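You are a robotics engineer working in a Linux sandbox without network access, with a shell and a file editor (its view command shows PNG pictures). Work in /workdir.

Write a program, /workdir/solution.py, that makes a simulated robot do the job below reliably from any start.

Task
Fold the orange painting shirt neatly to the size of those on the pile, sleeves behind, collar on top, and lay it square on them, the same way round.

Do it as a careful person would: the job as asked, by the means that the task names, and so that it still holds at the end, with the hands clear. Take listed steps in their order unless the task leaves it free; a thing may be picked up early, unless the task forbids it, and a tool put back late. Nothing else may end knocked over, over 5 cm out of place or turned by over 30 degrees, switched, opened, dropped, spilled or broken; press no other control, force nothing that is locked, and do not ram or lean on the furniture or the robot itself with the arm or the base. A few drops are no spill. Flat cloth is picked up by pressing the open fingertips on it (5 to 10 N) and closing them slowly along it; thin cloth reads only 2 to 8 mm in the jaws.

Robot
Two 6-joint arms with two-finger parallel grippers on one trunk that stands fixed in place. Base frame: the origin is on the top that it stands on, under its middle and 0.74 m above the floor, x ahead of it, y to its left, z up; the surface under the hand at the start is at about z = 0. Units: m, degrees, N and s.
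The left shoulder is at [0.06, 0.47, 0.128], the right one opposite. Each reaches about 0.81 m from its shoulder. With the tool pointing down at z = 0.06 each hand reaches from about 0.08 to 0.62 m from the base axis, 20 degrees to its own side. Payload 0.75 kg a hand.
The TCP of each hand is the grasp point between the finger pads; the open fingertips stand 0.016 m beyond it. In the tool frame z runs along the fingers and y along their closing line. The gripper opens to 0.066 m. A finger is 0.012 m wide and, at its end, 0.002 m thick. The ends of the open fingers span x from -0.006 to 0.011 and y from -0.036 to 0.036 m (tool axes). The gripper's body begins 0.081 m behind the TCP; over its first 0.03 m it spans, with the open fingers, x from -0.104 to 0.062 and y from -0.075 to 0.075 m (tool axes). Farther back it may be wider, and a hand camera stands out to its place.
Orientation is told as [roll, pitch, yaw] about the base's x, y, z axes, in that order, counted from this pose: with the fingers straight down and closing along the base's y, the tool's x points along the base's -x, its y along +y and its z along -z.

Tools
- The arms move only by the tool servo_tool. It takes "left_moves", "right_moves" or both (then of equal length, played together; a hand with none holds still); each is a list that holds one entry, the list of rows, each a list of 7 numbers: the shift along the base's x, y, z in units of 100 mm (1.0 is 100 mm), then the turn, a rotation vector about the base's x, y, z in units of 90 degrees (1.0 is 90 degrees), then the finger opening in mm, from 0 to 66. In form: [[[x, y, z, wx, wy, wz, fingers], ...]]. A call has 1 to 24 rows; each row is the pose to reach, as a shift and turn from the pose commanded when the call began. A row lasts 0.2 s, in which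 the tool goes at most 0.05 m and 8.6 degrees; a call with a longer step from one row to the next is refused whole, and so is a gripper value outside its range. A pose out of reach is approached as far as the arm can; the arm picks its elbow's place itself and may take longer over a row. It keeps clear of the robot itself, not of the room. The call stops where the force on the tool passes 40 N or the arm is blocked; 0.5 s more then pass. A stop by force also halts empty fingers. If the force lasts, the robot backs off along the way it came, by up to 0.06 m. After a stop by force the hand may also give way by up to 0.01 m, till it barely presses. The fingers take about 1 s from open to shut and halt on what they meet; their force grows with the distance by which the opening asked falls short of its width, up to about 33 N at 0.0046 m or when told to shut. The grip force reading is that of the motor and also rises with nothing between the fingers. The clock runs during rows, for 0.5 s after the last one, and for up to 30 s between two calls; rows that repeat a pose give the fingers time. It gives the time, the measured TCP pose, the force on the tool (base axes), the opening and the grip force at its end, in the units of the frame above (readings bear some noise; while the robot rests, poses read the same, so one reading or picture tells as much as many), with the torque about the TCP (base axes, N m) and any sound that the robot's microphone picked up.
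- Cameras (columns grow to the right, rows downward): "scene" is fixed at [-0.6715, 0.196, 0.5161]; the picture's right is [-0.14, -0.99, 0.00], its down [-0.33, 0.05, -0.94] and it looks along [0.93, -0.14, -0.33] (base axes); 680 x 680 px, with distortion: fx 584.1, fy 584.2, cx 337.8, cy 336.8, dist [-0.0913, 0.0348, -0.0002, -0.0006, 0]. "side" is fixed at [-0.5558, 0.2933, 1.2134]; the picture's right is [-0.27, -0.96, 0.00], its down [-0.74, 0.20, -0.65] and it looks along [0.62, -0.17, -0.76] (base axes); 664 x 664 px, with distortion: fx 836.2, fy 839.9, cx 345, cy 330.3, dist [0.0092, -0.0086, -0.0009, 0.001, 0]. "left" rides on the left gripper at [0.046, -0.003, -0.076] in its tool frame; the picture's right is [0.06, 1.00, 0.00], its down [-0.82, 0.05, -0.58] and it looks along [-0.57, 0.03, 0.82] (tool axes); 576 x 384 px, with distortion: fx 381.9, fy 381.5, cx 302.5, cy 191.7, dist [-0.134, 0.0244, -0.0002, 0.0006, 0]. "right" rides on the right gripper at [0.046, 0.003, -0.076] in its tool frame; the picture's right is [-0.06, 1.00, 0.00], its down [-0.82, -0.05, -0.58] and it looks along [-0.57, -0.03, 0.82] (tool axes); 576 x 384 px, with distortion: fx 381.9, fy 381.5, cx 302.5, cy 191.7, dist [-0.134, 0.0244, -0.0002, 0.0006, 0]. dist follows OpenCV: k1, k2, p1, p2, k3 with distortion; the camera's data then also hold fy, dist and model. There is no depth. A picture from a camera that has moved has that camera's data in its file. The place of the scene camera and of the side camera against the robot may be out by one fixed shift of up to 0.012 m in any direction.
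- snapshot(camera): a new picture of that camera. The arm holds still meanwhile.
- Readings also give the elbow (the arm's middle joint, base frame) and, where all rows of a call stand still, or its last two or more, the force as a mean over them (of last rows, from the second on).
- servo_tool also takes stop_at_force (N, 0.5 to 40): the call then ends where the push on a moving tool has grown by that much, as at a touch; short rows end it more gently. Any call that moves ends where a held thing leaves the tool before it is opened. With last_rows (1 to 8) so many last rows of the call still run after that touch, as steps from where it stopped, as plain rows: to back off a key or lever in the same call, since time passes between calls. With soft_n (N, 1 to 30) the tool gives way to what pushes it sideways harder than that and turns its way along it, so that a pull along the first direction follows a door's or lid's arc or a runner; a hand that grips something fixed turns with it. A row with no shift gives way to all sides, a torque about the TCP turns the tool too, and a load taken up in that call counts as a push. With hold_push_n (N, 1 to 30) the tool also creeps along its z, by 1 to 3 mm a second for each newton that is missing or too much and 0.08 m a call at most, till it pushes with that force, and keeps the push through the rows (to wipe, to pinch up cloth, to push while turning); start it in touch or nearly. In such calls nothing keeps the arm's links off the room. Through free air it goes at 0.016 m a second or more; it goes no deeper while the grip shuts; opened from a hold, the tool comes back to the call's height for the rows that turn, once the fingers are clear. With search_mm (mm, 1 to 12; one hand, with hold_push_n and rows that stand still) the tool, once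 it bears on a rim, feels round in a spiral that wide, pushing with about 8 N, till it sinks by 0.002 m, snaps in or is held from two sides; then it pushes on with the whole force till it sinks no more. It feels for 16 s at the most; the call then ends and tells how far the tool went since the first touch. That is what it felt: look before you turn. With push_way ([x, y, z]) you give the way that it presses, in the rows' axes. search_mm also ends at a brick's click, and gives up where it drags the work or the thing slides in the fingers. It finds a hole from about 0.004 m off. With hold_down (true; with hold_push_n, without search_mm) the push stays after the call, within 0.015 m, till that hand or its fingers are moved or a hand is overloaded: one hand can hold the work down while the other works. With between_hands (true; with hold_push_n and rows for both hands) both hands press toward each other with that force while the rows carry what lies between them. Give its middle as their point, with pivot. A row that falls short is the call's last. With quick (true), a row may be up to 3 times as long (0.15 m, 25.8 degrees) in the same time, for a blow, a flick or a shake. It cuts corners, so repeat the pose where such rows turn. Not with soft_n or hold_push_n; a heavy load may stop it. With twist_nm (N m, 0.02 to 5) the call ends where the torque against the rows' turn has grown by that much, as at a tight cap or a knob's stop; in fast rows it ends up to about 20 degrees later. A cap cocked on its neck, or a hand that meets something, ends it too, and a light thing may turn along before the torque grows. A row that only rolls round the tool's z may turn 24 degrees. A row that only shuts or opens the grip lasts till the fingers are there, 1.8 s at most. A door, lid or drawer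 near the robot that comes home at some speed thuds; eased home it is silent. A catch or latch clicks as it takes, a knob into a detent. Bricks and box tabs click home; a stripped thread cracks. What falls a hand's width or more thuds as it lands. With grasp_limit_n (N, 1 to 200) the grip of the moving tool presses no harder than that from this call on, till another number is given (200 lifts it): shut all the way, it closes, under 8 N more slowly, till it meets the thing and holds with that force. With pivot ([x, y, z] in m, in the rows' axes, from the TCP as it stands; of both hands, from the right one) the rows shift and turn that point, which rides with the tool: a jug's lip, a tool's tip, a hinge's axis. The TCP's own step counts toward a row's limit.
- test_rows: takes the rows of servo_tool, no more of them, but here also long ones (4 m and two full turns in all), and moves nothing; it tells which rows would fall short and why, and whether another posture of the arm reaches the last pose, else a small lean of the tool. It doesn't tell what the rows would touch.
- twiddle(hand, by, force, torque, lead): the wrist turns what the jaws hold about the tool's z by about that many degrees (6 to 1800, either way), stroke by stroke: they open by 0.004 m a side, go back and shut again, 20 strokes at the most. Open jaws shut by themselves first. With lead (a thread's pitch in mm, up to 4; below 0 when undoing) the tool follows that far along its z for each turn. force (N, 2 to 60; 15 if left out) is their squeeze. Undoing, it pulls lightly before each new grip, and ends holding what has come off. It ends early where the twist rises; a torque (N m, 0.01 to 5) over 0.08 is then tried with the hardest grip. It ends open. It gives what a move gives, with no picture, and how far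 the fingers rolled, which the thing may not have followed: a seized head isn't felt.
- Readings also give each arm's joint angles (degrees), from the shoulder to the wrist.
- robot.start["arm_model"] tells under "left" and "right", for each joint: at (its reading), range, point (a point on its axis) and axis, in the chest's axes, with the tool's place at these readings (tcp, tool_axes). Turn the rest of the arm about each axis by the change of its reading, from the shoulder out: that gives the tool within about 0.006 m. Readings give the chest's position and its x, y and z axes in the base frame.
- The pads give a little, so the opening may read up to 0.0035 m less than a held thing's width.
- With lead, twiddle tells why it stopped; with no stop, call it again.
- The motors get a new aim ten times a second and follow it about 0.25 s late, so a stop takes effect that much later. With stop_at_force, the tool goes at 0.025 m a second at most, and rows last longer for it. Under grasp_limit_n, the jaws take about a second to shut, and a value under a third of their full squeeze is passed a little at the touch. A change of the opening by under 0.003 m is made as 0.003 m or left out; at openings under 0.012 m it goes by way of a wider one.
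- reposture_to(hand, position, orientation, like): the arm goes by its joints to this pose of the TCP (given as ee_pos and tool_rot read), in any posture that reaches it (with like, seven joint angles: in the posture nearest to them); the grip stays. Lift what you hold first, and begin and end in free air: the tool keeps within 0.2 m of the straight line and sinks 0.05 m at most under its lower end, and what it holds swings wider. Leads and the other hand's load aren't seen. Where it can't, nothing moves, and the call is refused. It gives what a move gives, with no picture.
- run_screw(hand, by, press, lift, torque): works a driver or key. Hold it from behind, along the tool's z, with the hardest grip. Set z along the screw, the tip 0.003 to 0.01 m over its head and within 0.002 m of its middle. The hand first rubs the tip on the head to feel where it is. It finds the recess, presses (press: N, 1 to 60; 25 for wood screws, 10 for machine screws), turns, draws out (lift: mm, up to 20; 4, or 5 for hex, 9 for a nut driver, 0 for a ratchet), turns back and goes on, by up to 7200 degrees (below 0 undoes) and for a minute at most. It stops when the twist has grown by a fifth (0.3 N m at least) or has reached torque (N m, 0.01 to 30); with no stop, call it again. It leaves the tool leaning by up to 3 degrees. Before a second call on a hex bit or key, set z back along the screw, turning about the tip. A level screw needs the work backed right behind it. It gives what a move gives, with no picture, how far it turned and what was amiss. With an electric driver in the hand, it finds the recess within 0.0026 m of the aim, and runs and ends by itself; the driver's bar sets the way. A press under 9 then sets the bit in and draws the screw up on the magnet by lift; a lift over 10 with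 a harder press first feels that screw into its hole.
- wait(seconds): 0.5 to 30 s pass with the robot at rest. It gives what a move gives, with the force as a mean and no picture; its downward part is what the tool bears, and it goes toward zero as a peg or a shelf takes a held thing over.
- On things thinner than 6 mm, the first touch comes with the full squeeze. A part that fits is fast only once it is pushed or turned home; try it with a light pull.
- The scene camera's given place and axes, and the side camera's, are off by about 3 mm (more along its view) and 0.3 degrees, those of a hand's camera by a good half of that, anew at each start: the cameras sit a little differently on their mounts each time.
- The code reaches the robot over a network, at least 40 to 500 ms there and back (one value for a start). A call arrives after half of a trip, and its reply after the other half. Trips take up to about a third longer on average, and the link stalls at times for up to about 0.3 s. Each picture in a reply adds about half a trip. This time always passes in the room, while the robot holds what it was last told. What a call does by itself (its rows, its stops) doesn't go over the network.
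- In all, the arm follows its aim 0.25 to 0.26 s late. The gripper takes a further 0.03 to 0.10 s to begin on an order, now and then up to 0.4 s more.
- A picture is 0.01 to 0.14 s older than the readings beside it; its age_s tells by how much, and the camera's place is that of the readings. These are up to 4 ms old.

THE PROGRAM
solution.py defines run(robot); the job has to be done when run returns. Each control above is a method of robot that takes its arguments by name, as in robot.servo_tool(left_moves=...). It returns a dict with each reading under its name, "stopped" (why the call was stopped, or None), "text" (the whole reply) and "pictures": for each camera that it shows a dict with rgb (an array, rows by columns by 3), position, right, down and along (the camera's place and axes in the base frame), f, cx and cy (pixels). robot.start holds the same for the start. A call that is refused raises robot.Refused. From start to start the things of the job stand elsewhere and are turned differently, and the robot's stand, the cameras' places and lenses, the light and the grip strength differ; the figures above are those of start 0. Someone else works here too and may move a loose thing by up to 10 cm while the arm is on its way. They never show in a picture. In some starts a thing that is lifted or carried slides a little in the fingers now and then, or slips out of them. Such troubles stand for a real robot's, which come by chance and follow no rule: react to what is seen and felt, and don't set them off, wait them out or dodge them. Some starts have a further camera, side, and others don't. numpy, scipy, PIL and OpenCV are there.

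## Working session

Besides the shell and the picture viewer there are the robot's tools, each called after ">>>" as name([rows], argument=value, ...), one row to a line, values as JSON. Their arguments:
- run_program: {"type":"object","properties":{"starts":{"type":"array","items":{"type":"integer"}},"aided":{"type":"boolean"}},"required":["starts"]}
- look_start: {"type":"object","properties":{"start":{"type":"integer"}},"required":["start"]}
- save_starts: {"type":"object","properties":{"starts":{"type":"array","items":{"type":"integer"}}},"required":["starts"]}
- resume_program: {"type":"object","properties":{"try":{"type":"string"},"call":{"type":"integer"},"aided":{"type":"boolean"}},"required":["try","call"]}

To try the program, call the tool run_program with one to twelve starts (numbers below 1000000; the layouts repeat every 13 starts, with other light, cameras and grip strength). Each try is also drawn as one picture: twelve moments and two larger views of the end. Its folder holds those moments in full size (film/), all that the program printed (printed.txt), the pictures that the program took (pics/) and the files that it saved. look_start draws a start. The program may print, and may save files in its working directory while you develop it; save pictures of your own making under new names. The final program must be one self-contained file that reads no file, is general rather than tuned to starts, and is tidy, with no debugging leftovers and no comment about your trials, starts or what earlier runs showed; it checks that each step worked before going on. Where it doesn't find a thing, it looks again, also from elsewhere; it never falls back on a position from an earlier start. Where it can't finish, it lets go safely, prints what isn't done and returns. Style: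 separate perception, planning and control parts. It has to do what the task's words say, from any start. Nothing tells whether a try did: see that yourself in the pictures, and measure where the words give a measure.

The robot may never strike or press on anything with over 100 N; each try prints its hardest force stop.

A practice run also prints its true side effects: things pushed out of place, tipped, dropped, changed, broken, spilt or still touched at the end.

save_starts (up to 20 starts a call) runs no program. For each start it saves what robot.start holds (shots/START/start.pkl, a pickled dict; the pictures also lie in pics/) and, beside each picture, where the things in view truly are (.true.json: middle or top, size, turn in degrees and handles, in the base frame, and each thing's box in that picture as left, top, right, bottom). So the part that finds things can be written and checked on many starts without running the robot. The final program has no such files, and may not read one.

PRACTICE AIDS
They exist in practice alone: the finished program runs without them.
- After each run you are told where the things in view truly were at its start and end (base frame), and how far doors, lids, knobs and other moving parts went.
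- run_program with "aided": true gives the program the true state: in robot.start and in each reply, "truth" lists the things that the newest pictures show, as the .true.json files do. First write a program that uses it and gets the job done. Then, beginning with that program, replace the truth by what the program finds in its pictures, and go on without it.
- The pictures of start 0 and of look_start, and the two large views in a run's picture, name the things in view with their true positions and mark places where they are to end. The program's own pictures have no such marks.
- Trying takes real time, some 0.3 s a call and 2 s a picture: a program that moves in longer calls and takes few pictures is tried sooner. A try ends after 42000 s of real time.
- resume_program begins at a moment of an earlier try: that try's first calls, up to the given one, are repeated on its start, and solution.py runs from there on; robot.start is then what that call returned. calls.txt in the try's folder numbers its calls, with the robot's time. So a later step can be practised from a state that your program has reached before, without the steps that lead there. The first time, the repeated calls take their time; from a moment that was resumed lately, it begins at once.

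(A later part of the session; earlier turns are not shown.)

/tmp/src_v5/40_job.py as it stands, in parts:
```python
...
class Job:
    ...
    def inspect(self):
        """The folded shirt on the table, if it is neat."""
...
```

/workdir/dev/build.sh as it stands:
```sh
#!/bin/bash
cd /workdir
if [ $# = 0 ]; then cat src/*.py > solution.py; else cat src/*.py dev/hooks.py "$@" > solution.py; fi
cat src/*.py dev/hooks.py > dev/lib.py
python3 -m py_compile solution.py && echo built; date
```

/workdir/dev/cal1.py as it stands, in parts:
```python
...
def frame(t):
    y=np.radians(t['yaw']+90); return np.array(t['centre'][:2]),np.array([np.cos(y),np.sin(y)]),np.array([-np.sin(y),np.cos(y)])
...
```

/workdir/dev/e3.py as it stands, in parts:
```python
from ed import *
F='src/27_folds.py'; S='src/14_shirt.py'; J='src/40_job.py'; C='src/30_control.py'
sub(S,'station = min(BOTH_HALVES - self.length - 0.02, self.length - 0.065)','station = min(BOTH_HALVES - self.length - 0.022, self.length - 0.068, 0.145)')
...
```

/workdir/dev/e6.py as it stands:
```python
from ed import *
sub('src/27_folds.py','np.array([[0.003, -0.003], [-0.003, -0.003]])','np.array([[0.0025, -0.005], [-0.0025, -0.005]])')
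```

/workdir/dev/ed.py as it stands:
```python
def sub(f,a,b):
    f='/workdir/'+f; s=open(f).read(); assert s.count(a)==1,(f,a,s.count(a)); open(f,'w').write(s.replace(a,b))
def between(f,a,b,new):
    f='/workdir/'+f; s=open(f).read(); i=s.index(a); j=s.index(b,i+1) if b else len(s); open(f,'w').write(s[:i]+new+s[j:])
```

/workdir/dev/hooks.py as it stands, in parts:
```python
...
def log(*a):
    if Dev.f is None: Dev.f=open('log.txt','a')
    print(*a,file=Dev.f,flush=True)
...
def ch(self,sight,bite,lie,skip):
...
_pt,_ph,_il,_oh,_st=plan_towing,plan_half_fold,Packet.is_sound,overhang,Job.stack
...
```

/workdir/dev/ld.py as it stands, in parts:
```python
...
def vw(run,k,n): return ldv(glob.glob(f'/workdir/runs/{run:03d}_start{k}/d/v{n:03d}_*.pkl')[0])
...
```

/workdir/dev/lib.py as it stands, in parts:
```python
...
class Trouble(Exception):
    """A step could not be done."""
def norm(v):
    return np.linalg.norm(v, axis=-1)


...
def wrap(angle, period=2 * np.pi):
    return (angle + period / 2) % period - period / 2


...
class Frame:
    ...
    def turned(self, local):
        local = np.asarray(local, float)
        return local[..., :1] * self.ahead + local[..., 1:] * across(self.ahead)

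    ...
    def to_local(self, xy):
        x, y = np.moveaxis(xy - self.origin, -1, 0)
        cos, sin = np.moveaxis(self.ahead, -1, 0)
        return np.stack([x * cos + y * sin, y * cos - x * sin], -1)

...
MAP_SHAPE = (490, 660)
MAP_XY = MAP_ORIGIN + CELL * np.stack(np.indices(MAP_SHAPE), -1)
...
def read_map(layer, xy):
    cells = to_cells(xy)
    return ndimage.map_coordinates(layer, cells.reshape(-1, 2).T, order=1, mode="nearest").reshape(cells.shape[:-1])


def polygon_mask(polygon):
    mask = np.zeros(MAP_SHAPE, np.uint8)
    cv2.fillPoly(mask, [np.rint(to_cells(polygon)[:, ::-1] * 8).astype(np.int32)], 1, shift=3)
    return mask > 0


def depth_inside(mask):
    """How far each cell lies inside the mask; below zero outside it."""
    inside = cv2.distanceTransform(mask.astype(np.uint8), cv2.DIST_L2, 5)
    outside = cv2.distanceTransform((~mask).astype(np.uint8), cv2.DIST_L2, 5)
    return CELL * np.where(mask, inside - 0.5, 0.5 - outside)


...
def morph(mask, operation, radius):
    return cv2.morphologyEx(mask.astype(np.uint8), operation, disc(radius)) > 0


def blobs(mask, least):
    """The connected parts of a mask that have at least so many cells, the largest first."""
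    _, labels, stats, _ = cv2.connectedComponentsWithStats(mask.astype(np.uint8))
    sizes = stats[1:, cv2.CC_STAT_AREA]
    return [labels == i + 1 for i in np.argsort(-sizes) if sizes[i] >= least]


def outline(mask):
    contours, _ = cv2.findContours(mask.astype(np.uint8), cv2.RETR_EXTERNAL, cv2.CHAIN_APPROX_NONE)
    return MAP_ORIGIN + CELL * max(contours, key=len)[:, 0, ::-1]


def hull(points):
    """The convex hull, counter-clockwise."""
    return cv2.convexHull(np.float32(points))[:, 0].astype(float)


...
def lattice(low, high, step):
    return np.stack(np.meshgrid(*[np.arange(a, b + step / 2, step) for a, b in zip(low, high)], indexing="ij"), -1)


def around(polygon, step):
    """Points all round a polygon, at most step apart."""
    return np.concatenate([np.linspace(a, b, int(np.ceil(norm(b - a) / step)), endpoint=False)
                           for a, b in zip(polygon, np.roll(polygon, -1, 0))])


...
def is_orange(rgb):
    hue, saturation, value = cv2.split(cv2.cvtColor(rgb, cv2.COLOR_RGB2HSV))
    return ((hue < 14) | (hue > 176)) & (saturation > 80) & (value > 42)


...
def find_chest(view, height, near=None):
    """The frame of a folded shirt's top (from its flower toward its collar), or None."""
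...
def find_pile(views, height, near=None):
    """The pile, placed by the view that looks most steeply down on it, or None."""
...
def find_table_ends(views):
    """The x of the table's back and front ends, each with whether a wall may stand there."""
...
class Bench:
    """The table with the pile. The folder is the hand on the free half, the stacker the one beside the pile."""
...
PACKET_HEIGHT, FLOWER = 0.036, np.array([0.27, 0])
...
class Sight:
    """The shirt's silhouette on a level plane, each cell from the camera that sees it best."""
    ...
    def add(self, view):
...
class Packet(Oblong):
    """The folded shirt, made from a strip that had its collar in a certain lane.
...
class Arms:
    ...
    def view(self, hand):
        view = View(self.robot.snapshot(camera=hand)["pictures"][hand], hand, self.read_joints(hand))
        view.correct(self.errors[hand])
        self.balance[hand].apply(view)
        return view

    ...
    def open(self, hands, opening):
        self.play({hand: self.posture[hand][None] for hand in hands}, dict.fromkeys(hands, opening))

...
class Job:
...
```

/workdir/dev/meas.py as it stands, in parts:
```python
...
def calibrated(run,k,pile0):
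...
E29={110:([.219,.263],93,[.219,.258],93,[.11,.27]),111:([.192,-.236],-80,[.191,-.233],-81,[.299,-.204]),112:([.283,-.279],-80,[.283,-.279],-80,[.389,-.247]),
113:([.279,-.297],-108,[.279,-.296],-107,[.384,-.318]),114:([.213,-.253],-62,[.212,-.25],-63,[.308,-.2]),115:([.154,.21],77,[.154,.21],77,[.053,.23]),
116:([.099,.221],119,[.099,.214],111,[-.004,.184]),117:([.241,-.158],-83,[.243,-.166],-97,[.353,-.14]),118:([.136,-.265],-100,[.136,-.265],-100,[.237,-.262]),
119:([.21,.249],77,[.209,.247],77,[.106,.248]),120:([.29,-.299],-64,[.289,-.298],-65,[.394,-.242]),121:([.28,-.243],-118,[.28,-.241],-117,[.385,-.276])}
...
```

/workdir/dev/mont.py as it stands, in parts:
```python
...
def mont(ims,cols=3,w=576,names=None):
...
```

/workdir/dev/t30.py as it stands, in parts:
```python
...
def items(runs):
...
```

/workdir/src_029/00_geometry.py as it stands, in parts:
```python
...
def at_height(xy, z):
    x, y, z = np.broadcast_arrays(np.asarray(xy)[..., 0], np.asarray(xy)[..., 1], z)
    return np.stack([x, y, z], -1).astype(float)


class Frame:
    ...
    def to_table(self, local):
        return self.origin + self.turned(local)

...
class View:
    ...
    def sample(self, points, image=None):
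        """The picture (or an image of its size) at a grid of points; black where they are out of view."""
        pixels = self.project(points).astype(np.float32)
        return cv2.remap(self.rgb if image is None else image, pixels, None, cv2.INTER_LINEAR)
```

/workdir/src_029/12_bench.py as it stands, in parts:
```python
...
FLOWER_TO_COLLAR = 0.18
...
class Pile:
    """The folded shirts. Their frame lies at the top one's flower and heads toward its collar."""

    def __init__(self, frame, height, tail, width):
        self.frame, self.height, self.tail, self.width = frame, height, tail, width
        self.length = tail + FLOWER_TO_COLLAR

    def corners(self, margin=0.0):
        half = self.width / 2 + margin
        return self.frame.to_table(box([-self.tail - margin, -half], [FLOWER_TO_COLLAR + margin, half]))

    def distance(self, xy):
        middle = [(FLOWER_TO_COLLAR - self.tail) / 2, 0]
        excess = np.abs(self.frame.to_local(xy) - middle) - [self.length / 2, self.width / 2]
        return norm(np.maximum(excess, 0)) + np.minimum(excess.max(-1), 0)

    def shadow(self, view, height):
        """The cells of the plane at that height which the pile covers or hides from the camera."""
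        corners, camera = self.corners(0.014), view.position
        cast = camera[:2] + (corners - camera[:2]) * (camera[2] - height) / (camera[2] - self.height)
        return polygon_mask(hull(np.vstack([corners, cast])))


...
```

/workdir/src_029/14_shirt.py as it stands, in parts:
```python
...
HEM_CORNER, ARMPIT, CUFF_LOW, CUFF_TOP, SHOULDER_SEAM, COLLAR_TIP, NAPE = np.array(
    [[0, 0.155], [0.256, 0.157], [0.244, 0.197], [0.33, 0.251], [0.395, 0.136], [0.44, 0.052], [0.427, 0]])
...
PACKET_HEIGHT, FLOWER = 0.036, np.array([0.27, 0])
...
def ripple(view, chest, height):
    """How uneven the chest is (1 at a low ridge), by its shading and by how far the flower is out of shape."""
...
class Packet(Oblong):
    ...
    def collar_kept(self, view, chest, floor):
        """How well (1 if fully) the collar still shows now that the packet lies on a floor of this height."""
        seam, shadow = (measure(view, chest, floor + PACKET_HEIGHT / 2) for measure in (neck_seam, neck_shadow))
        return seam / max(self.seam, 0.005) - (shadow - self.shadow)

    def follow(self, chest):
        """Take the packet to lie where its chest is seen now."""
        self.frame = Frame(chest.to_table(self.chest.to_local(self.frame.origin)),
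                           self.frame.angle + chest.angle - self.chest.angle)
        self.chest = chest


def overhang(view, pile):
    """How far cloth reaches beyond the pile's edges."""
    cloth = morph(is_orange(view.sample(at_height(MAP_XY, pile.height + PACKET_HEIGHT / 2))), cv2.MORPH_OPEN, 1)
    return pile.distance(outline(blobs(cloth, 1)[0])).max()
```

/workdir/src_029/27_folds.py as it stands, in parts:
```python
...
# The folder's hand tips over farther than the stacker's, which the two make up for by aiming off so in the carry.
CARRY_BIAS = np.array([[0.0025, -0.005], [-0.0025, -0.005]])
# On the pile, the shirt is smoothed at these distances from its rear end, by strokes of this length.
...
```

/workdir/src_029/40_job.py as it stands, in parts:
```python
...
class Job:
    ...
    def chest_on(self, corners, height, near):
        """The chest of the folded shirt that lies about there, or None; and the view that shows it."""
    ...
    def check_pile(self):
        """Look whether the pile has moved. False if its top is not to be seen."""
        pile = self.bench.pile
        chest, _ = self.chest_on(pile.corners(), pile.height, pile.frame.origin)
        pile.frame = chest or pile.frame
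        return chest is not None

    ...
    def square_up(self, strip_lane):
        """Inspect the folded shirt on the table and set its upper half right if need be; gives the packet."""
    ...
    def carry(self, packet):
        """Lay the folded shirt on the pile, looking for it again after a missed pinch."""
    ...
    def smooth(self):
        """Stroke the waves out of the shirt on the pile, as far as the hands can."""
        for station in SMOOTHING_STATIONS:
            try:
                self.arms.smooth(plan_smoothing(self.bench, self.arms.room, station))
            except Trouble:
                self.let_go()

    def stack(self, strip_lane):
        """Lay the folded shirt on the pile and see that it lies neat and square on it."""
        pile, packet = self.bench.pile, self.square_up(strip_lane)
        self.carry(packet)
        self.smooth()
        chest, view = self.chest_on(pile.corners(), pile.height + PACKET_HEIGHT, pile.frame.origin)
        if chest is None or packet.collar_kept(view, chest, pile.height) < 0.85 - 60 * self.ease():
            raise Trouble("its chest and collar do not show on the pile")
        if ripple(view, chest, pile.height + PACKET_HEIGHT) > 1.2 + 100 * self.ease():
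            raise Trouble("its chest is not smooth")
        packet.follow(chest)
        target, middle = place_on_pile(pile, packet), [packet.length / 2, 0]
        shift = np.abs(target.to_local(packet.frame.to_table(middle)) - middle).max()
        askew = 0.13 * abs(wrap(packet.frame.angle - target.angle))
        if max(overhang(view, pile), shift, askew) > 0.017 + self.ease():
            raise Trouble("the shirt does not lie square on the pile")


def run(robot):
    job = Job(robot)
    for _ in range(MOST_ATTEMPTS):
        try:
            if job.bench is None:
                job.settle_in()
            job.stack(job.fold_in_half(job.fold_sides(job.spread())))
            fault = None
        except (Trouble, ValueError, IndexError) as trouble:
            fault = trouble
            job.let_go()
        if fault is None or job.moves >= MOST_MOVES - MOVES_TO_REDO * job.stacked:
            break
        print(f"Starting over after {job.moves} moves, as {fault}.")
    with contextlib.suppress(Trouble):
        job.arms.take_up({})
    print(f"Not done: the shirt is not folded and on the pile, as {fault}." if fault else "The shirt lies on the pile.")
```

```bash
cd /workdir/dev; cat > t54.py <<'E'
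from meas import *
def rear_bend(view, chest, height):
    local = lattice([-0.11, -0.13], [0.02, 0.13], 0.001)
    rgb = view.sample(at_height(chest.to_table(local), height))
    rim = around(hull(local[morph(is_orange(rgb), cv2.MORPH_OPEN, 2)]), 0.002)
    middle = (rim[:, 1].min() + rim[:, 1].max()) / 2
    rear = rim[(rim[:, 0] < 0) & (np.abs(rim[:, 1] - middle) < 0.075)]
    return np.ptp(rear[:, 0] - np.polyval(np.polyfit(*rear.T[::-1], 1), rear[:, 1]))
ims=[];names=[]
def pic(v,ch,h): 
    return np.ascontiguousarray(v.sample(at_height(ch.to_table(lattice([-.11,-.14],[.21,.14],.001)),h))[::-1,::-1,::-1])
for k,(p0,y0,p1,y1,nape) in E29.items():
    fs,get,fl,n=calibrated(29,k,np.array(p0))
    v=get(fs[-1]); ch=find_chest(v,fl[2]+PACKET_HEIGHT,fl[:2])
    print(k,f'bend {1e3*rear_bend(v,ch,fl[2]+.018):.1f}')
for d in sorted(glob.glob('/workdir/runs/028_start*')):
    k=int(d.split('start')[1])
    for l in open(d+'/log.txt'):
        if l.startswith('IRON') and ' #' in l:
            n=int(re.search(r'#(\d+)',l).group(1)); z=re.search(r' z (\S+)',l).group(1); v=vw(28,k,n); ch=find_chest(v,.072)
            b=1e3*rear_bend(v,ch,.054); print(k,l.split()[1],n,'z',z,f'bend {b:.1f}')
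            if l.split()[1].startswith('140'): ims.append(pic(v,ch,.054)); names.append(f'{k} z{z} b{b:.0f}')
cv2.imwrite('/workdir/v/a.png',mont(ims,6,300,names))
E
timeout 550 ./py t54.py; grep -n -A8 -E '^def (around|hull)' ../src/00_geometry.py
```

```text
110 bend 1.6
111 bend 1.2
112 bend 1.9
113 bend 0.4
114 bend 0.2
115 bend 4.4
116 bend 3.5
117 bend 4.6
118 bend 16.1
119 bend 4.0
120 bend 4.6
121 bend 5.1
202 0 162 z 46 bend 2.3
202 60s28 170 z 31 bend 1.8
202 140s28 178 z 32 bend 2.4
202 0 343 z 39 bend 0.9
202 60s12 351 z 32 bend 0.4
202 140s12 359 z 31 bend 0.6
203 0 190 z 48 bend 22.0
203 60s12 198 z 45 bend 20.2
203 140s12 206 z 45 bend 19.7
203 0 365 z 44 bend 6.0
203 60s28 373 z 35 bend 0.3
203 140s28 381 z 35 bend 0.8
204 0 223 z 42 bend 6.7
204 60s28 231 z 37 bend 4.6
204 140s28 239 z 30 bend 4.5
205 0 197 z 44 bend 6.5
205 60s12 205 z 36 bend 3.2
205 140s12 213 z 35 bend 2.5
205 0 414 z 43 bend 6.9
205 60s28 422 z 36 bend 2.2
205 140s28 430 z 31 bend 2.1
208 0 310 z 38 bend 5.6
208 60s28 318 z 33 bend 3.9
208 140s28 326 z 30 bend 3.3
209 0 234 z 39 bend 5.9
209 60s12 242 z 34 bend 5.5
209 140s12 250 z 28 bend 4.3
209 0 412 z 46 bend 3.0
209 60s28 420 z 41 bend 5.7
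209 140s28 428 z 32 bend 5.9
211 0 318 z 40 bend 5.6
211 60s28 326 z 35 bend 1.6
211 140s28 334 z 31 bend 3.3
219 0 252 z 41 bend 5.6
219 60s28 260 z 36 bend 2.1
219 140s28 268 z 34 bend 1.5
```

View /workdir/v/a.png

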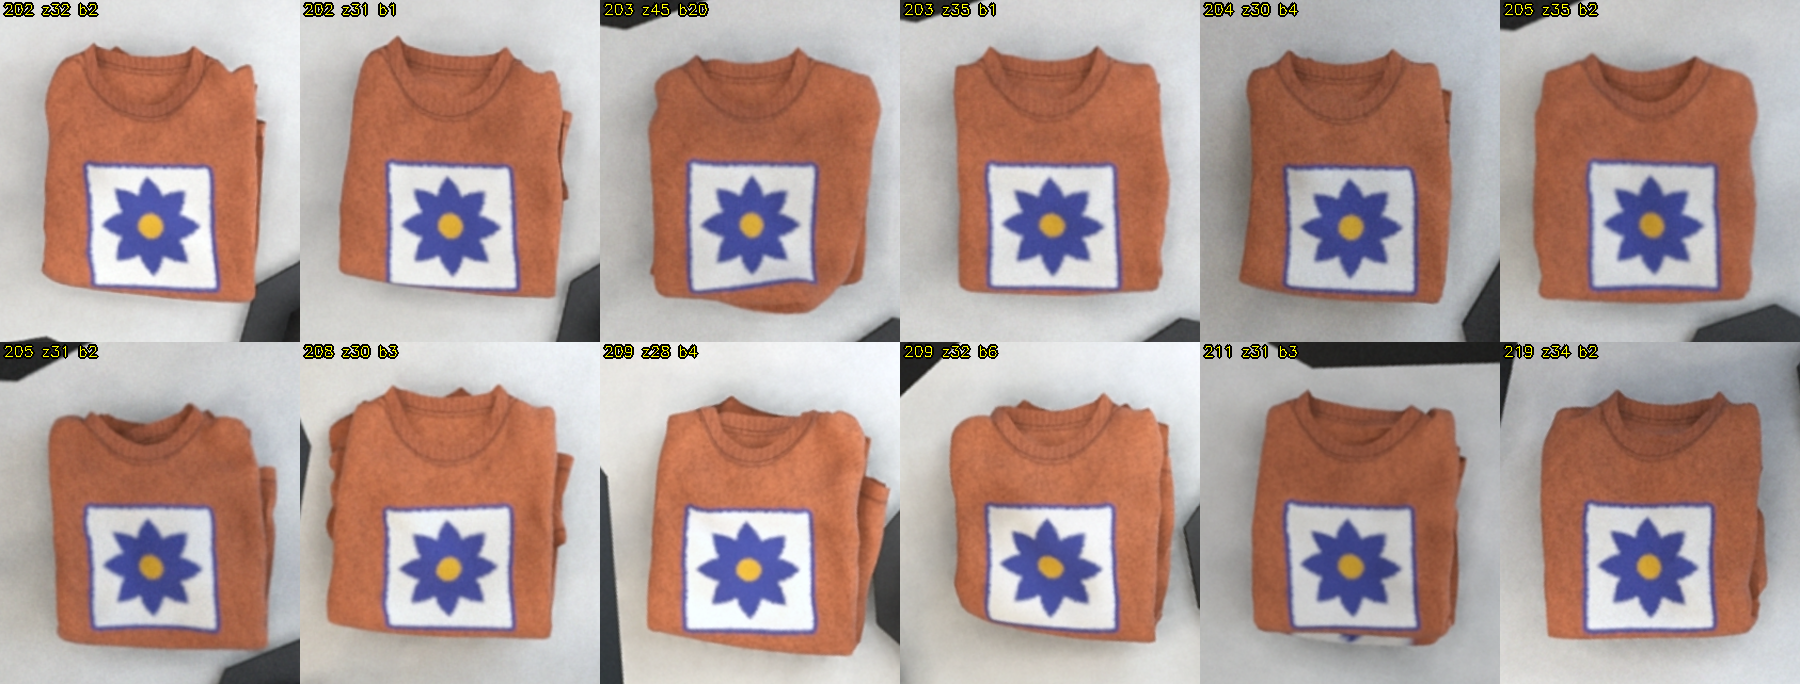

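```bash
cd /workdir; cat dev/ed.py; grep -n -A9 -E '^def (blobs|outline|hull|around|read_map|depth_inside)' src/*.py | cut -d- -f3- | head -70; grep -n 'overhang\|_oh' dev/hooks.py dev/fake.py dev/x9.py | cut -c1-200; cat dev/fakeall.sh; nproc
```

```text
def sub(f,a,b):
    f='/workdir/'+f; s=open(f).read(); assert s.count(a)==1,(f,a,s.count(a)); open(f,'w').write(s.replace(a,b))
def between(f,a,b,new):
    f='/workdir/'+f; s=open(f).read(); i=s.index(a); j=s.index(b,i+1) if b else len(s); open(f,'w').write(s[:i]+new+s[j:])
src/10_seeing.py:15:def read_map(layer, xy):
    cells = to_cells(xy)
    return ndimage.map_coordinates(layer, cells.reshape(-1, 2).T, order=1, mode="nearest").reshape(cells.shape[:-1])


def polygon_mask(polygon):
    mask = np.zeros(MAP_SHAPE, np.uint8)
    cv2.fillPoly(mask, [np.rint(to_cells(polygon)[:, ::-1] * 8).astype(np.int32)], 1, shift=3)
    return mask > 0


src/10_seeing.py:26:def depth_inside(mask):
    """How far each cell lies inside the mask; below zero outside it."""
    inside = cv2.distanceTransform(mask.astype(np.uint8), cv2.DIST_L2, 5)
    outside = cv2.distanceTransform((~mask).astype(np.uint8), cv2.DIST_L2, 5)
    return CELL * np.where(mask, inside - 0.5, 0.5 - outside)


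def disc(radius):
    return cv2.getStructuringElement(cv2.MORPH_ELLIPSE, (2 * radius + 1, 2 * radius + 1))


src/10_seeing.py:41:def blobs(mask, least):
    """The connected parts of a mask that have at least so many cells, the largest first."""
    _, labels, stats, _ = cv2.connectedComponentsWithStats(mask.astype(np.uint8))
    sizes = stats[1:, cv2.CC_STAT_AREA]
    return [labels == i + 1 for i in np.argsort(-sizes) if sizes[i] >= least]


src/10_seeing.py:48:def outline(mask):
    contours, _ = cv2.findContours(mask.astype(np.uint8), cv2.RETR_EXTERNAL, cv2.CHAIN_APPROX_NONE)
    return MAP_ORIGIN + CELL * max(contours, key=len)[:, 0, ::-1]


src/10_seeing.py:53:def hull(points):
    """The convex hull, counter-clockwise."""
    return cv2.convexHull(np.float32(points))[:, 0].astype(float)


def box(low, high):
    return np.array([[low[0], low[1]], [high[0], low[1]], [high[0], high[1]], [low[0], high[1]]])


def lattice(low, high, step):

src/10_seeing.py:66:def around(polygon, step):
    """Points all round a polygon, at most step apart."""
    return np.concatenate([np.linspace(a, b, int(np.ceil(norm(b - a) / step)), endpoint=False)
                           for a, b in zip(polygon, np.roll(polygon, -1, 0))])


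class WhiteBalance:
    """Takes a camera's colour cast out of its pictures, going by the white table."""

    def __init__(self):
dev/hooks.py:181:_pt,_ph,_il,_oh,_st=plan_towing,plan_half_fold,Packet.is_sound,overhang,Job.stack
dev/hooks.py:193:def overhang(v,pile):
dev/hooks.py:194:    r=_oh(v,pile); c=find_chest(v,pile.height+PACKET_HEIGHT,pile.frame.origin); f=Dev.packet.frame; T=place_on_pile(pile,Dev.packet)
dev/hooks.py:195:    log('TOP overhang',round(r,3),'shift',T.to_local(f.to_table([.11,0]))-[.11,0],'turn',np.degrees(wrap(f.angle-T.angle)).round(1),'gaps',np.abs(pile.frame.to_local(f.to_table(Dev.pa
dev/x9.py:11:    log('IRON',tag,'pile',P and (P['centre'][:2],P['yaw']),f'#{Dev.calls}','z',t and round((t['top_z']-.042)*1e3),'rip',round(_rp(view,chest,pile.height+PACKET_HEIGHT),2),'kept',round(pac
#!/bin/bash
export OMP_NUM_THREADS=1 OPENBLAS_NUM_THREADS=1
cd /workdir; echo ${@:-0 1 2 3 4 5 6 7 8 9 10 11 12} | xargs -n1 -P2 python3 dev/fake.py 2>&1 | tail -40 | tr '\n' ';' | sed 's/; /\n /g'; echo
2
```

```bash
cd /workdir/dev; cat > p_.py <<'E'
from ed import *
sub('src/12_bench.py','''    """The folded shirts. Their frame lies at the top one's flower and heads toward its collar."""
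''','''    """The folded shirts. Their frame lies at the top one's flower and heads toward its collar; bare holds the cells
    that they were last seen to cover by themselves."""
''')
sub('src/12_bench.py','''        self.length = tail + FLOWER_TO_COLLAR
''','''        self.length, self.bare = tail + FLOWER_TO_COLLAR, np.zeros(MAP_SHAPE, bool)
''')
between('src/14_shirt.py','def overhang(',None,'''def crease_bend(view, chest, floor):
    """How far the folded shirt's rear edge is from straight, as it gets when the lower half bunches up there."""
    local = lattice([-0.11, -0.13], [0.02, 0.13], 0.001)
    cloth = morph(is_orange(view.sample(at_height(chest.to_table(local), floor + PACKET_HEIGHT / 2))), cv2.MORPH_OPEN, 2)
    stations, lanes = around(hull(local[cloth]), 0.002).T
    rear = (stations < 0) & (np.abs(lanes - (lanes.min() + lanes.max()) / 2) < 0.075)
    return np.ptp(stations[rear] - np.polyval(np.polyfit(lanes[rear], stations[rear], 1), lanes[rear]))


def pile_silhouette(view, pile):
    """The cells that the pile covers, with whatever lies on it."""
    cloth = morph(is_orange(view.sample(at_height(MAP_XY, pile.height + PACKET_HEIGHT / 2))), cv2.MORPH_OPEN, 1)
    place = polygon_mask(pile.corners())
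    return max(blobs(cloth, 1), key=lambda part: (part & place).sum())


def misplacement(view, pile, packet):
    """The worst way (weighed as m of overhang) in which the folded shirt fails to lie square on the pile: beyond its
    edges, wider than it, off its middle with the body or the collar, or turned."""
    rim = outline(pile_silhouette(view, pile))
    rim = np.vstack([pile.corners(), rim[read_map(depth_inside(pile.bare), rim) < -0.003]])
    shift = pile.frame.to_local(packet.frame.to_table([packet.length / 2, 0])) - [pile.length / 2 - pile.tail, 0]
    nape = pile.frame.to_local(packet.chest.to_table(NAPE - FLOWER))
    turns = wrap(np.array([packet.frame.angle, packet.chest.angle]) - pile.frame.angle)
    return max(pile.distance(rim).max(), 0.6 * (np.ptp(pile.frame.to_local(rim)[:, 1]) - pile.width),
               *np.abs(shift), 0.8 * abs(nape[1]), *0.13 * np.abs(turns))


''')
sub('src/14_shirt.py','''    cloth = morph(is_orange(view.sample(at_height(chest.to_table(local), floor + PACKET_HEIGHT / 2))), cv2.MORPH_OPEN, 2)
    stations, lanes = around(hull(local[cloth]), 0.002).T
''','''    rgb = view.sample(at_height(chest.to_table(local), floor + PACKET_HEIGHT / 2))
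    stations, lanes = around(hull(local[morph(is_orange(rgb), cv2.MORPH_OPEN, 2)]), 0.002).T
''')
sub('src/27_folds.py','[[0.0025, -0.005], [-0.0025, -0.005]]','[[0.004, -0.005], [-0.004, -0.005]]')
sub('src/40_job.py','''        chest, _ = self.chest_on(pile.corners(), pile.height, pile.frame.origin)
        pile.frame = chest or pile.frame
''','''        chest, view = self.chest_on(pile.corners(), pile.height, pile.frame.origin)
        if chest:
            pile.frame = chest
            pile.bare = pile_silhouette(view, pile)
''')
between('src/40_job.py','    def stack(self','def run(','''    def inspect(self, packet):
        """See that the shirt on the pile is neat and lies square on it."""
        pile, ease = self.bench.pile, self.ease()
        chest, view = self.chest_on(pile.corners(), pile.height + PACKET_HEIGHT, pile.frame.origin)
        if chest is None or packet.collar_kept(view, chest, pile.height) < 0.85 - 60 * ease:
            raise Trouble("its chest and collar do not show on the pile")
        if ripple(view, chest, pile.height + PACKET_HEIGHT) > 1.2 + 100 * ease:
            raise Trouble("its chest is not smooth")
        if crease_bend(view, chest, pile.height) > 0.01 + ease / 2:
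            raise Trouble("its lower half has bunched up")
        packet.follow(chest)
        if misplacement(view, pile, packet) > 0.017 + ease:
            raise Trouble("the shirt does not lie square on the pile")

    def stack(self, strip_lane):
        """Lay the folded shirt on the pile and finish it there."""
        packet = self.square_up(strip_lane)
        self.carry(packet)
        self.smooth()
        self.inspect(packet)


''')
E
./py p_.py; sed -n 178,200p hooks.py | cut -c1-260; cat py; tail -c 300 ../src_029/14_shirt.py | cat -A | tail -4; grep -n -i 'stack\|ON' fake.py | cut -c1-200
```

```text
        note(sight,('side' if lie.folds else 'flat')+('' if r else 'BAD'),lie); log('halfwidths',[(-f.beyond(lie.place([[0,0],[.42,0]]))-FOLD_LOSS).round(3) for f in lie.folds])
    return r
def od(o): return f'{o.frame.origin.round(3)} {np.degrees(wrap(o.frame.angle)):.1f} L {o.length:.3f} W {o.width:.3f} bulge {o.bulge:.3f} tips {o.tips.ravel()} widths {np.diff(o.limits([.02,o.length/2,o.length-.05],1),axis=0)[0]}'
_pt,_ph,_il,_oh,_st=plan_towing,plan_half_fold,Packet.is_sound,overhang,Job.stack
def plan_towing(b,r,s,*a): log('STRIP',od(s)); return _pt(b,r,s,*a)
def plan_half_fold(b,r,s,*a):
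    log('TOWED',od(s))
    if 'runs' in os.getcwd(): note(s.sight,'towed',polys=[s.frame.to_table(s.corners())])
    return _ph(b,r,s,*a)
def il(s,pile,ease):
    r=_il(s,pile,ease); Dev.packet=s; t=shirt_truth()
    log('PACKET',r,s.is_square(pile,ease),od(s),'flower',s.frame.to_local(s.chest.origin),'ang',np.degrees(wrap(s.chest.angle-s.frame.angle)).round(1),f'skew {s.skew:.3f} stray {s.stray:.3f} gap {pile.distance(s.frame.to_table(s.tips)).min():.3f}',t and s.fram
    if 'runs' in os.getcwd(): closeup(s.sight.views[0],s.frame.to_table([.115,0]),s.frame.angle,.018,('packet' if r else 'BAD')+f'{s.length*1e3:.0f}s{s.skew*1e3:.0f}')
    return r
Packet.is_sound=il
def overhang(v,pile):
    r=_oh(v,pile); c=find_chest(v,pile.height+PACKET_HEIGHT,pile.frame.origin); f=Dev.packet.frame; T=place_on_pile(pile,Dev.packet)
    log('TOP overhang',round(r,3),'shift',T.to_local(f.to_table([.11,0]))-[.11,0],'turn',np.degrees(wrap(f.angle-T.angle)).round(1),'gaps',np.abs(pile.frame.to_local(f.to_table(Dev.packet.corners()))-pile.frame.to_local(pile.corners())).max().round(3))
    closeup(v,pile.corners().mean(0),pile.frame.angle,pile.height+.02,'piled'); return r
_run=run
def run(robot):
    try: _run(Proxy(robot))
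    except TimeUp: print('dev time limit')
#!/bin/bash
rm -f /workdir/v/a.png; PYTHONPATH=$PYTHONPATH:/workdir/dev exec python3 "$@"
    cloth = morph(is_orange(view.sample(at_height(MAP_XY, pile.height + PACKET_HEIGHT / 2))), cv2.MORPH_OPEN, 1)$
    return pile.distance(outline(blobs(cloth, 1)[0])).max()$
$
$
2:import sys,os,pickle,json,numpy as np,shutil,cv2,glob,time
3:from scipy.spatial.transform import Rotation as Ro
4:k=int(sys.argv[1]); st=pickle.load(open(f'/workdir/shots/{k}/start.pkl','rb')); T=[t for f in glob.glob(f'/workdir/shots/{k}/pics/*.true.json')+glob.glob(f'/workdir/shots/{k+13}/pics/*.true.json') f
6:sys.path.insert(0,'/workdir'); import solution as S
7:from solution import Frame,box,heading,norm,at_height
10:front={1:.6,7:.59,2:.455,5:.4,6:.47,11:.46,12:.4}.get(k%13,.645)
15:    fill(im,f.to_table(heading(t)*np.tile([.047,.027],8)[:,None]),(80,85,158,255)); fill(im,f.to_table(heading(t)*.011),(230,170,40,255))
17:fill(base,box([front,-1],[1,1]),(150,143,140,255) if side>0 else (60,58,55,255)); fill(base,box([-1,-1],[front-.7,1]),(150,143,140,255) if side<0 else (60,58,55,255))
19:class W: last=None; im=None; frame=None; folds=[]; n=0; h=.036
21:    m=getattr(S.Dev,'last',None); now=getattr(S.Dev,'now',None)
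22:    if now is not None and now.hem is not None and R.mid:
24:    if W.im is not None and m is W.last: return W.im
26:    def paint(lie): im[cv2.resize((lie.depth(S.MAP_XY)>0).astype(np.uint8),None,fx=2,fy=2)>0]=OR
27:    if m is None: t=np.arange(9)*.7; fill(im,heap+heading(t+k)*np.array([.13,.09,.1,.08,.11,.09,.1,.11,.08])[:,None],OR)
39:        sh=(m.waypoints[-1]-m.waypoints[0])[0,:2]; im[cv2.resize((S.Lie(W.frame,W.folds).depth(S.MAP_XY-sh)>0).astype(np.uint8),None,fx=2,fy=2)>0]=OR
45:        if not os.environ.get('ON'): raise S.TimeUp()
51:        px=np.stack(np.meshgrid(np.arange(key[1]),np.arange(key[0])),-1).reshape(-1,1,2).astype(np.float32)
53:    r=RAYS[key]@np.array([p['right'],p['down'],p['along']]); c=np.array(p['position']); w=world()
54:    def at(im,z): return cv2.remap(im,np.float32(S.to_cells(c+r*((z-c[2])/np.minimum(r[...,2:],-1e-3)))[...,::-1]*2+.5),None,cv2.INTER_LINEAR,borderMode=cv2.BORDER_REPLICATE)
61:        o=dict(s.last); o['stopped']=None; cut=None
63:        if shut and s.rng.random()<float(os.environ.get('SLIP',0)): cut=1+s.rng.integers(sum(r[6]==0 for r in k[shut[0]+'_moves'][0]))
67:                z=np.vstack([np.zeros(7),r]); f=3 if k.get('quick') else 1; Q=Ro.from_rotvec(z[:,3:6]*np.pi/2)
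75:    def reposture_to(s,hand,position,**k): s.P[hand]=np.array(position); s.last={**s.last,hand+'_ee_pos':s.P[hand]}; return s.last
79:            M=s.A[camera]@s.A0[camera].T;p['position']=s.P[camera]+M@(p['position']-s.P0[camera])
80:            for a in('right','down','along'):p[a]=M@p[a]
83:S.LIMIT=int(os.environ.get('LIMIT',70))
```

```bash
cd /workdir/dev; cat > p_.py <<'E'
from ed import *
sub('src/14_shirt.py','''    stations, lanes = around(hull(local[morph(is_orange(rgb), cv2.MORPH_OPEN, 2)]), 0.002).T
''','''    cloth = morph(is_orange(rgb), cv2.MORPH_OPEN, 2) | (norm(local) < 0.03)
    stations, lanes = around(hull(local[cloth]), 0.002).T
''')
sub('dev/hooks.py','Packet.is_sound,overhang,Job.stack','Packet.is_sound,misplacement,Job.stack')
between('dev/hooks.py','def overhang(v,pile):','_run=run','''def misplacement(v,pile,packet):
    r=_oh(v,pile,packet); log('TOP misplacement',round(r,4)); return r
''')
E
./py p_.py; cd ..; dev/build.sh; cp solution.py dev/lib.py; awk 'length>120' solution.py; cd dev; cat > t55.py <<'E'
from meas import *
r=lambda a:np.round(np.array(a)*1e3).astype(int).tolist()
for k in map(int,sys.argv[1:]):
    p0,y0,p1,y1,nape=E29[k]
    fs,get,fl,n=calibrated(29,k,np.array(p0))
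    V=[get(f) for f in fs[2:28]]
    pile=find_pile(V,fl[2],fl[:2]); bench=Bench(pile,find_table_ends(V))
    no=[int(os.path.basename(f).split('_')[0]) for f in fs]
    for e in [i for i in range(30,len(fs)) if no[i]-no[i-1]>=20]:
        # the views before the carry: the pile's, the survey, the packet's chest
        i=e-1
        while no[i]-no[i-1]<=3 and not (no[i]-no[i-1]==3 and no[i-1]-no[i-2]==1): i-=1
        group=[get(f) for f in fs[i:e]]
        c=find_chest(group[0],pile.height,fl[:2])
        if c is None: print(k,no[e],'no pile',no[i:e]); continue
        pile.frame=c; pile.bare=pile_silhouette(group[0],pile)
        s=Sight(bench,PACKET_HEIGHT/2)
        for v in group[1:-1] or group[1:]: s.add(v)
        if s.outline is None: print(k,no[e],'no sight',no[i:e]); continue
        rim=hull(s.outline); ch=find_chest(group[-1],PACKET_HEIGHT,rim[np.argmax(pile.distance(rim))])
        if ch is None: print(k,no[e],'no packet',no[i:e]); continue
        packet=Packet(s,ch,group[-1],0.0)
        v=get(fs[e]); ch=find_chest(v,pile.height+PACKET_HEIGHT,pile.frame.origin)
        if ch is None: print(k,no[e],'no chest'); continue
        packet.follow(ch)
        rim=outline(pile_silhouette(v,pile)); old=pile.distance(rim).max()
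        rim=np.vstack([pile.corners(), rim[read_map(depth_inside(pile.bare), rim) < -0.003]])
        shift = pile.frame.to_local(packet.frame.to_table([packet.length / 2, 0])) - [pile.length / 2 - pile.tail, 0]
        print(k,no[i:e],no[e],'LAST' if e==len(fs)-1 else 'redo','mis',r(misplacement(v,pile,packet)),'bend',r(crease_bend(v,ch,pile.height)),'| over',r(old),r(pile.distance(rim).max()),'bare over',r(pile.distance(outline(pile.bare)).max()),'spread',r(np.ptp(pile.frame.to_local(rim)[:, 1]) - pile.width),'shift',r(shift),'nape',r(pile.frame.to_local(ch.to_table(NAPE-FLOWER))[1]),'turns',np.degrees(wrap(np.array([packet.frame.angle,ch.angle])-pile.frame.angle)).round(1),f'rip {ripple(v,ch,pile.height+PACKET_HEIGHT):.2f} kept {packet.collar_kept(v,ch,pile.height):.2f}',flush=True)
E
(timeout 500 ./py t55.py 110 111 112 113 114 115 > /tmp/a1.txt 2>&1 &  timeout 500 ./py t55.py 116 117 118 119 120 121 > /tmp/a2.txt 2>&1; wait); cat /tmp/a1.txt /tmp/a2.txt
```

```text
built
110 463 no pile [441]
111 [200, 202, 204] 227 LAST mis 11 bend 1 | over 9 9 bare over -4 spread 9 shift [7, 11] nape 9 turns [-1.   1.5] rip 0.49 kept 1.06
112 [443, 445, 447] 469 redo mis 28 bend 13 | over 28 28 bare over -5 spread 34 shift [-3, -10] nape -9 turns [2.8 4.4] rip 0.96 kept 1.18
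112 [673, 675, 677] 699 LAST mis 8 bend 2 | over 7 7 bare over -5 spread 4 shift [3, 8] nape 4 turns [1.2 1.5] rip 0.79 kept 1.38
113 635 no pile [614]
113 [1051, 1053, 1055] 1076 LAST mis 16 bend 0 | over 16 16 bare over -4 spread 19 shift [2, 0] nape 2 turns [2.7 4.2] rip 0.49 kept 1.12
114 [503, 505, 507, 509] 531 redo mis 30 bend 4 | over 30 30 bare over -2 spread 32 shift [7, 20] nape 12 turns [-3.3 -1.4] rip 0.67 kept 1.10
114 [718, 720, 722] 743 LAST mis 20 bend 0 | over 20 20 bare over -2 spread 27 shift [5, 8] nape 2 turns [-3.6  1.2] rip 0.69 kept 1.15
115 [383, 385, 387] 409 redo mis 8 bend 5 | over 8 8 bare over -1 spread 14 shift [8, 5] nape 11 turns [ 2.4 -0.2] rip 1.37 kept 0.83
115 [900, 902, 904] 925 LAST mis 14 bend 4 | over 12 12 bare over -1 spread 23 shift [-4, 0] nape 9 turns [1.8 1.9] rip 0.51 kept 1.05
116 [222, 224, 226] 249 LAST mis 16 bend 3 | over 12 12 bare over -2 spread 19 shift [2, 1] nape -7 turns [-7.1 -6.6] rip 0.89 kept 1.10
117 [221, 223, 225] 248 redo mis 28 bend 0 | over 25 25 bare over -2 spread 46 shift [-3, -1] nape 3 turns [-2.   3.9] rip 0.64 kept 1.05
117 [404, 407, 409] 431 redo mis 28 bend 0 | over 26 26 bare over 16 spread 47 shift [-7, 5] nape 1 turns [0.5 1. ] rip 0.64 kept 1.12
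117 [668, 670, 672] 693 LAST mis 28 bend 5 | over 22 22 bare over 21 spread 42 shift [3, 3] nape 28 turns [ 3.2 12.2] rip 0.65 kept 1.34
118 260 no pile [237]
119 [275, 277, 279] 301 LAST mis 15 bend 4 | over 9 9 bare over 0 spread 16 shift [-3, 7] nape 19 turns [5.9 5.8] rip 0.76 kept 0.95
120 [282, 284, 286] 309 LAST mis 14 bend 5 | over 14 14 bare over -2 spread 15 shift [7, 4] nape 5 turns [1.4 4.5] rip 0.80 kept 1.45
121 [223, 225, 228] 250 redo mis 27 bend 22 | over 25 25 bare over -3 spread 44 shift [-2, 2] nape -11 turns [-1.  -2.2] rip 1.70 kept 1.22
121 [395, 397, 399] 421 redo mis 22 bend 1 | over 20 20 bare over -2 spread 37 shift [-5, -1] nape 4 turns [1.6 5.9] rip 0.69 kept 0.89
121 [760, 762, 764] 786 LAST mis 14 bend 5 | over 14 14 bare over -1 spread 20 shift [-4, -6] nape 6 turns [-1.3  4.7] rip 0.57 kept 1.60
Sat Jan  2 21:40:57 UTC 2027
```

```bash
cd /workdir; dev/build.sh dev/x9.py >/dev/null; cp solution.py /tmp/dev_x9.py; cat src/*.py dev/hooks.py > solution.py; printf 'LIMIT=400\n' >> solution.py; ON=1 LIMIT=200 timeout 500 dev/fakeall.sh 0 6; ls -d /tmp/fake* fake* 2>/dev/null; dev/build.sh
```

```text
6 carried 186;Starting over after 11 moves, as its chest and collar do not show on the pile.;6 carried 210;6 carried 352;Starting over after 22 moves, as its chest and collar do not show on the pile.;6 carried 376;6 carried 518;Starting over after 33 moves, as its chest and collar do not show on the pile.;6 carried 542;6 carried 684;Starting over after 44 moves, as its chest and collar do not show on the pile.;6 carried 708;6 carried 850;Starting over after 55 moves, as its chest and collar do not show on the pile.;6 carried 874;dev time limit;6 ok 202;0 carried 184;Starting over after 11 moves, as its chest and collar do not show on the pile.;0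 carried 208;0 carried 340;Starting over after 22 moves, as its chest and collar do not show on the pile.;0 carried 364;0 carried 496;Starting over after 33 moves, as its chest and collar do not show on the pile.;0 carried 520;0 carried 652;Starting over after 44 moves, as its chest and collar do not show on the pile.;0 carried 676;0 carried 808;Starting over after 55 moves, as its chest and collar do not show on the pile.;0 carried 832;dev time limit;0 ok 209;
built
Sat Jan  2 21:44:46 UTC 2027
```

```bash
cd /workdir; cp solution.py dev/lib.py; cd dev; sed -e 's/^        packet.follow(ch)$/        job=Job.__new__(Job); job.bench=bench; job.moves=20; job.chest_on=lambda *a:(ch,v)\n        try: job.inspect(packet); print(k,no[e],"accepted")\n        except Trouble as t: print(k,no[e],t)\n        continue/' t55.py > t56.py; ./py t56.py 111 112 117 119 121; cd ..; awk 'length>120' solution.py; grep -c hooks solution.py; python3 -m pyflakes solution.py 2>&1 | head; diff dev/final_029.py solution.py; cp solution.py dev/final_030.py
```

```text
111 227 accepted
112 469 its lower half has bunched up
112 699 accepted
117 248 the shirt does not lie square on the pile
117 431 the shirt does not lie square on the pile
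117 693 the shirt does not lie square on the pile
119 301 accepted
121 250 its chest is not smooth
121 421 the shirt does not lie square on the pile
121 786 accepted
0
python3.13: No module named pyflakes
436c436,437
<     """The folded shirts. Their frame lies at the top one's flower and heads toward its collar."""
---
>     """The folded shirts. Their frame lies at the top one's flower and heads toward its collar; bare holds the cells
>     that they were last seen to cover by themselves."""
440c441
<         self.length = tail + FLOWER_TO_COLLAR
---
>         self.length, self.bare = tail + FLOWER_TO_COLLAR, np.zeros(MAP_SHAPE, bool)
901,902c902,913
< def overhang(view, pile):
<     """How far cloth reaches beyond the pile's edges."""
---
> def crease_bend(view, chest, floor):
>     """How far the folded shirt's rear edge is from straight, as it gets when the lower half bunches up there."""
>     local = lattice([-0.11, -0.13], [0.02, 0.13], 0.001)
>     rgb = view.sample(at_height(chest.to_table(local), floor + PACKET_HEIGHT / 2))
>     cloth = morph(is_orange(rgb), cv2.MORPH_OPEN, 2) | (norm(local) < 0.03)
>     stations, lanes = around(hull(local[cloth]), 0.002).T
>     rear = (stations < 0) & (np.abs(lanes - (lanes.min() + lanes.max()) / 2) < 0.075)
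>     return np.ptp(stations[rear] - np.polyval(np.polyfit(lanes[rear], stations[rear], 1), lanes[rear]))
> 
> 
> def pile_silhouette(view, pile):
>     """The cells that the pile covers, with whatever lies on it."""
904c915,928
<     return pile.distance(outline(blobs(cloth, 1)[0])).max()
---
>     place = polygon_mask(pile.corners())
>     return max(blobs(cloth, 1), key=lambda part: (part & place).sum())
> 
> 
> def misplacement(view, pile, packet):
>     """The worst way (weighed as m of overhang) in which the folded shirt fails to lie square on the pile: beyond its
>     edges, wider than it, off its middle with the body or the collar, or turned."""
>     rim = outline(pile_silhouette(view, pile))
>     rim = np.vstack([pile.corners(), rim[read_map(depth_inside(pile.bare), rim) < -0.003]])
>     shift = pile.frame.to_local(packet.frame.to_table([packet.length / 2, 0])) - [pile.length / 2 - pile.tail, 0]
>     nape = pile.frame.to_local(packet.chest.to_table(NAPE - FLOWER))
>     turns = wrap(np.array([packet.frame.angle, packet.chest.angle]) - pile.frame.angle)
>     return max(pile.distance(rim).max(), 0.6 * (np.ptp(pile.frame.to_local(rim)[:, 1]) - pile.width),
>                *np.abs(shift), 0.8 * abs(nape[1]), *0.13 * np.abs(turns))
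1519c1543
< CARRY_BIAS = np.array([[0.0025, -0.005], [-0.0025, -0.005]])
---
> CARRY_BIAS = np.array([[0.004, -0.005], [-0.004, -0.005]])
2007,2008c2031,2034
<         chest, _ = self.chest_on(pile.corners(), pile.height, pile.frame.origin)
<         pile.frame = chest or pile.frame
---
>         chest, view = self.chest_on(pile.corners(), pile.height, pile.frame.origin)
>         if chest:
>             pile.frame = chest
>             pile.bare = pile_silhouette(view, pile)
2181,2185c2207,2209
<     def stack(self, strip_lane):
<         """Lay the folded shirt on the pile and see that it lies neat and square on it."""
<         pile, packet = self.bench.pile, self.square_up(strip_lane)
<         self.carry(packet)
<         self.smooth()
---
>     def inspect(self, packet):
>         """See that the shirt on the pile is neat and lies square on it."""
>         pile, ease = self.bench.pile, self.ease()
2187c2211
<         if chest is None or packet.collar_kept(view, chest, pile.height) < 0.85 - 60 * self.ease():
---
>         if chest is None or packet.collar_kept(view, chest, pile.height) < 0.85 - 60 * ease:
2189c2213
<         if ripple(view, chest, pile.height + PACKET_HEIGHT) > 1.2 + 100 * self.ease():
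---
>         if ripple(view, chest, pile.height + PACKET_HEIGHT) > 1.2 + 100 * ease:
2190a2215,2216
>         if crease_bend(view, chest, pile.height) > 0.01 + ease / 2:
>             raise Trouble("its lower half has bunched up")
2192,2195c2218
<         target, middle = place_on_pile(pile, packet), [packet.length / 2, 0]
<         shift = np.abs(target.to_local(packet.frame.to_table(middle)) - middle).max()
<         askew = 0.13 * abs(wrap(packet.frame.angle - target.angle))
<         if max(overhang(view, pile), shift, askew) > 0.017 + self.ease():
---
>         if misplacement(view, pile, packet) > 0.017 + ease:
2196a2220,2226
> 
>     def stack(self, strip_lane):
>         """Lay the folded shirt on the pile and finish it there."""
>         packet = self.square_up(strip_lane)
>         self.carry(packet)
>         self.smooth()
>         self.inspect(packet)
```

```bash
cd /workdir/dev; cat > p_.py <<'E'
from ed import *
sub('src/14_shirt.py','*np.abs(shift), 0.8 * abs(nape[1]), *0.13 * np.abs(turns))','np.abs(shift).max(), 0.8 * abs(nape[1]), 0.13 * np.abs(turns).max())')
E
./py p_.py; cd ..; dev/build.sh; cp solution.py dev/lib.py; cp solution.py dev/final_030.py; cd dev; ./py t56.py 111 117; cd ..; awk 'length>120' solution.py; tail -22 solution.py
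```

```text
built
111 227 accepted
117 248 the shirt does not lie square on the pile
117 431 the shirt does not lie square on the pile
117 693 the shirt does not lie square on the pile
        self.carry(packet)
        self.smooth()
        self.inspect(packet)


def run(robot):
    job = Job(robot)
    for _ in range(MOST_ATTEMPTS):
        try:
            if job.bench is None:
                job.settle_in()
            job.stack(job.fold_in_half(job.fold_sides(job.spread())))
            fault = None
        except (Trouble, ValueError, IndexError) as trouble:
            fault = trouble
            job.let_go()
        if fault is None or job.moves >= MOST_MOVES - MOVES_TO_REDO * job.stacked:
            break
        print(f"Starting over after {job.moves} moves, as {fault}.")
    with contextlib.suppress(Trouble):
        job.arms.take_up({})
    print(f"Not done: the shirt is not folded and on the pile, as {fault}." if fault else "The shirt lies on the pile.")
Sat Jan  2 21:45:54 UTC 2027
```

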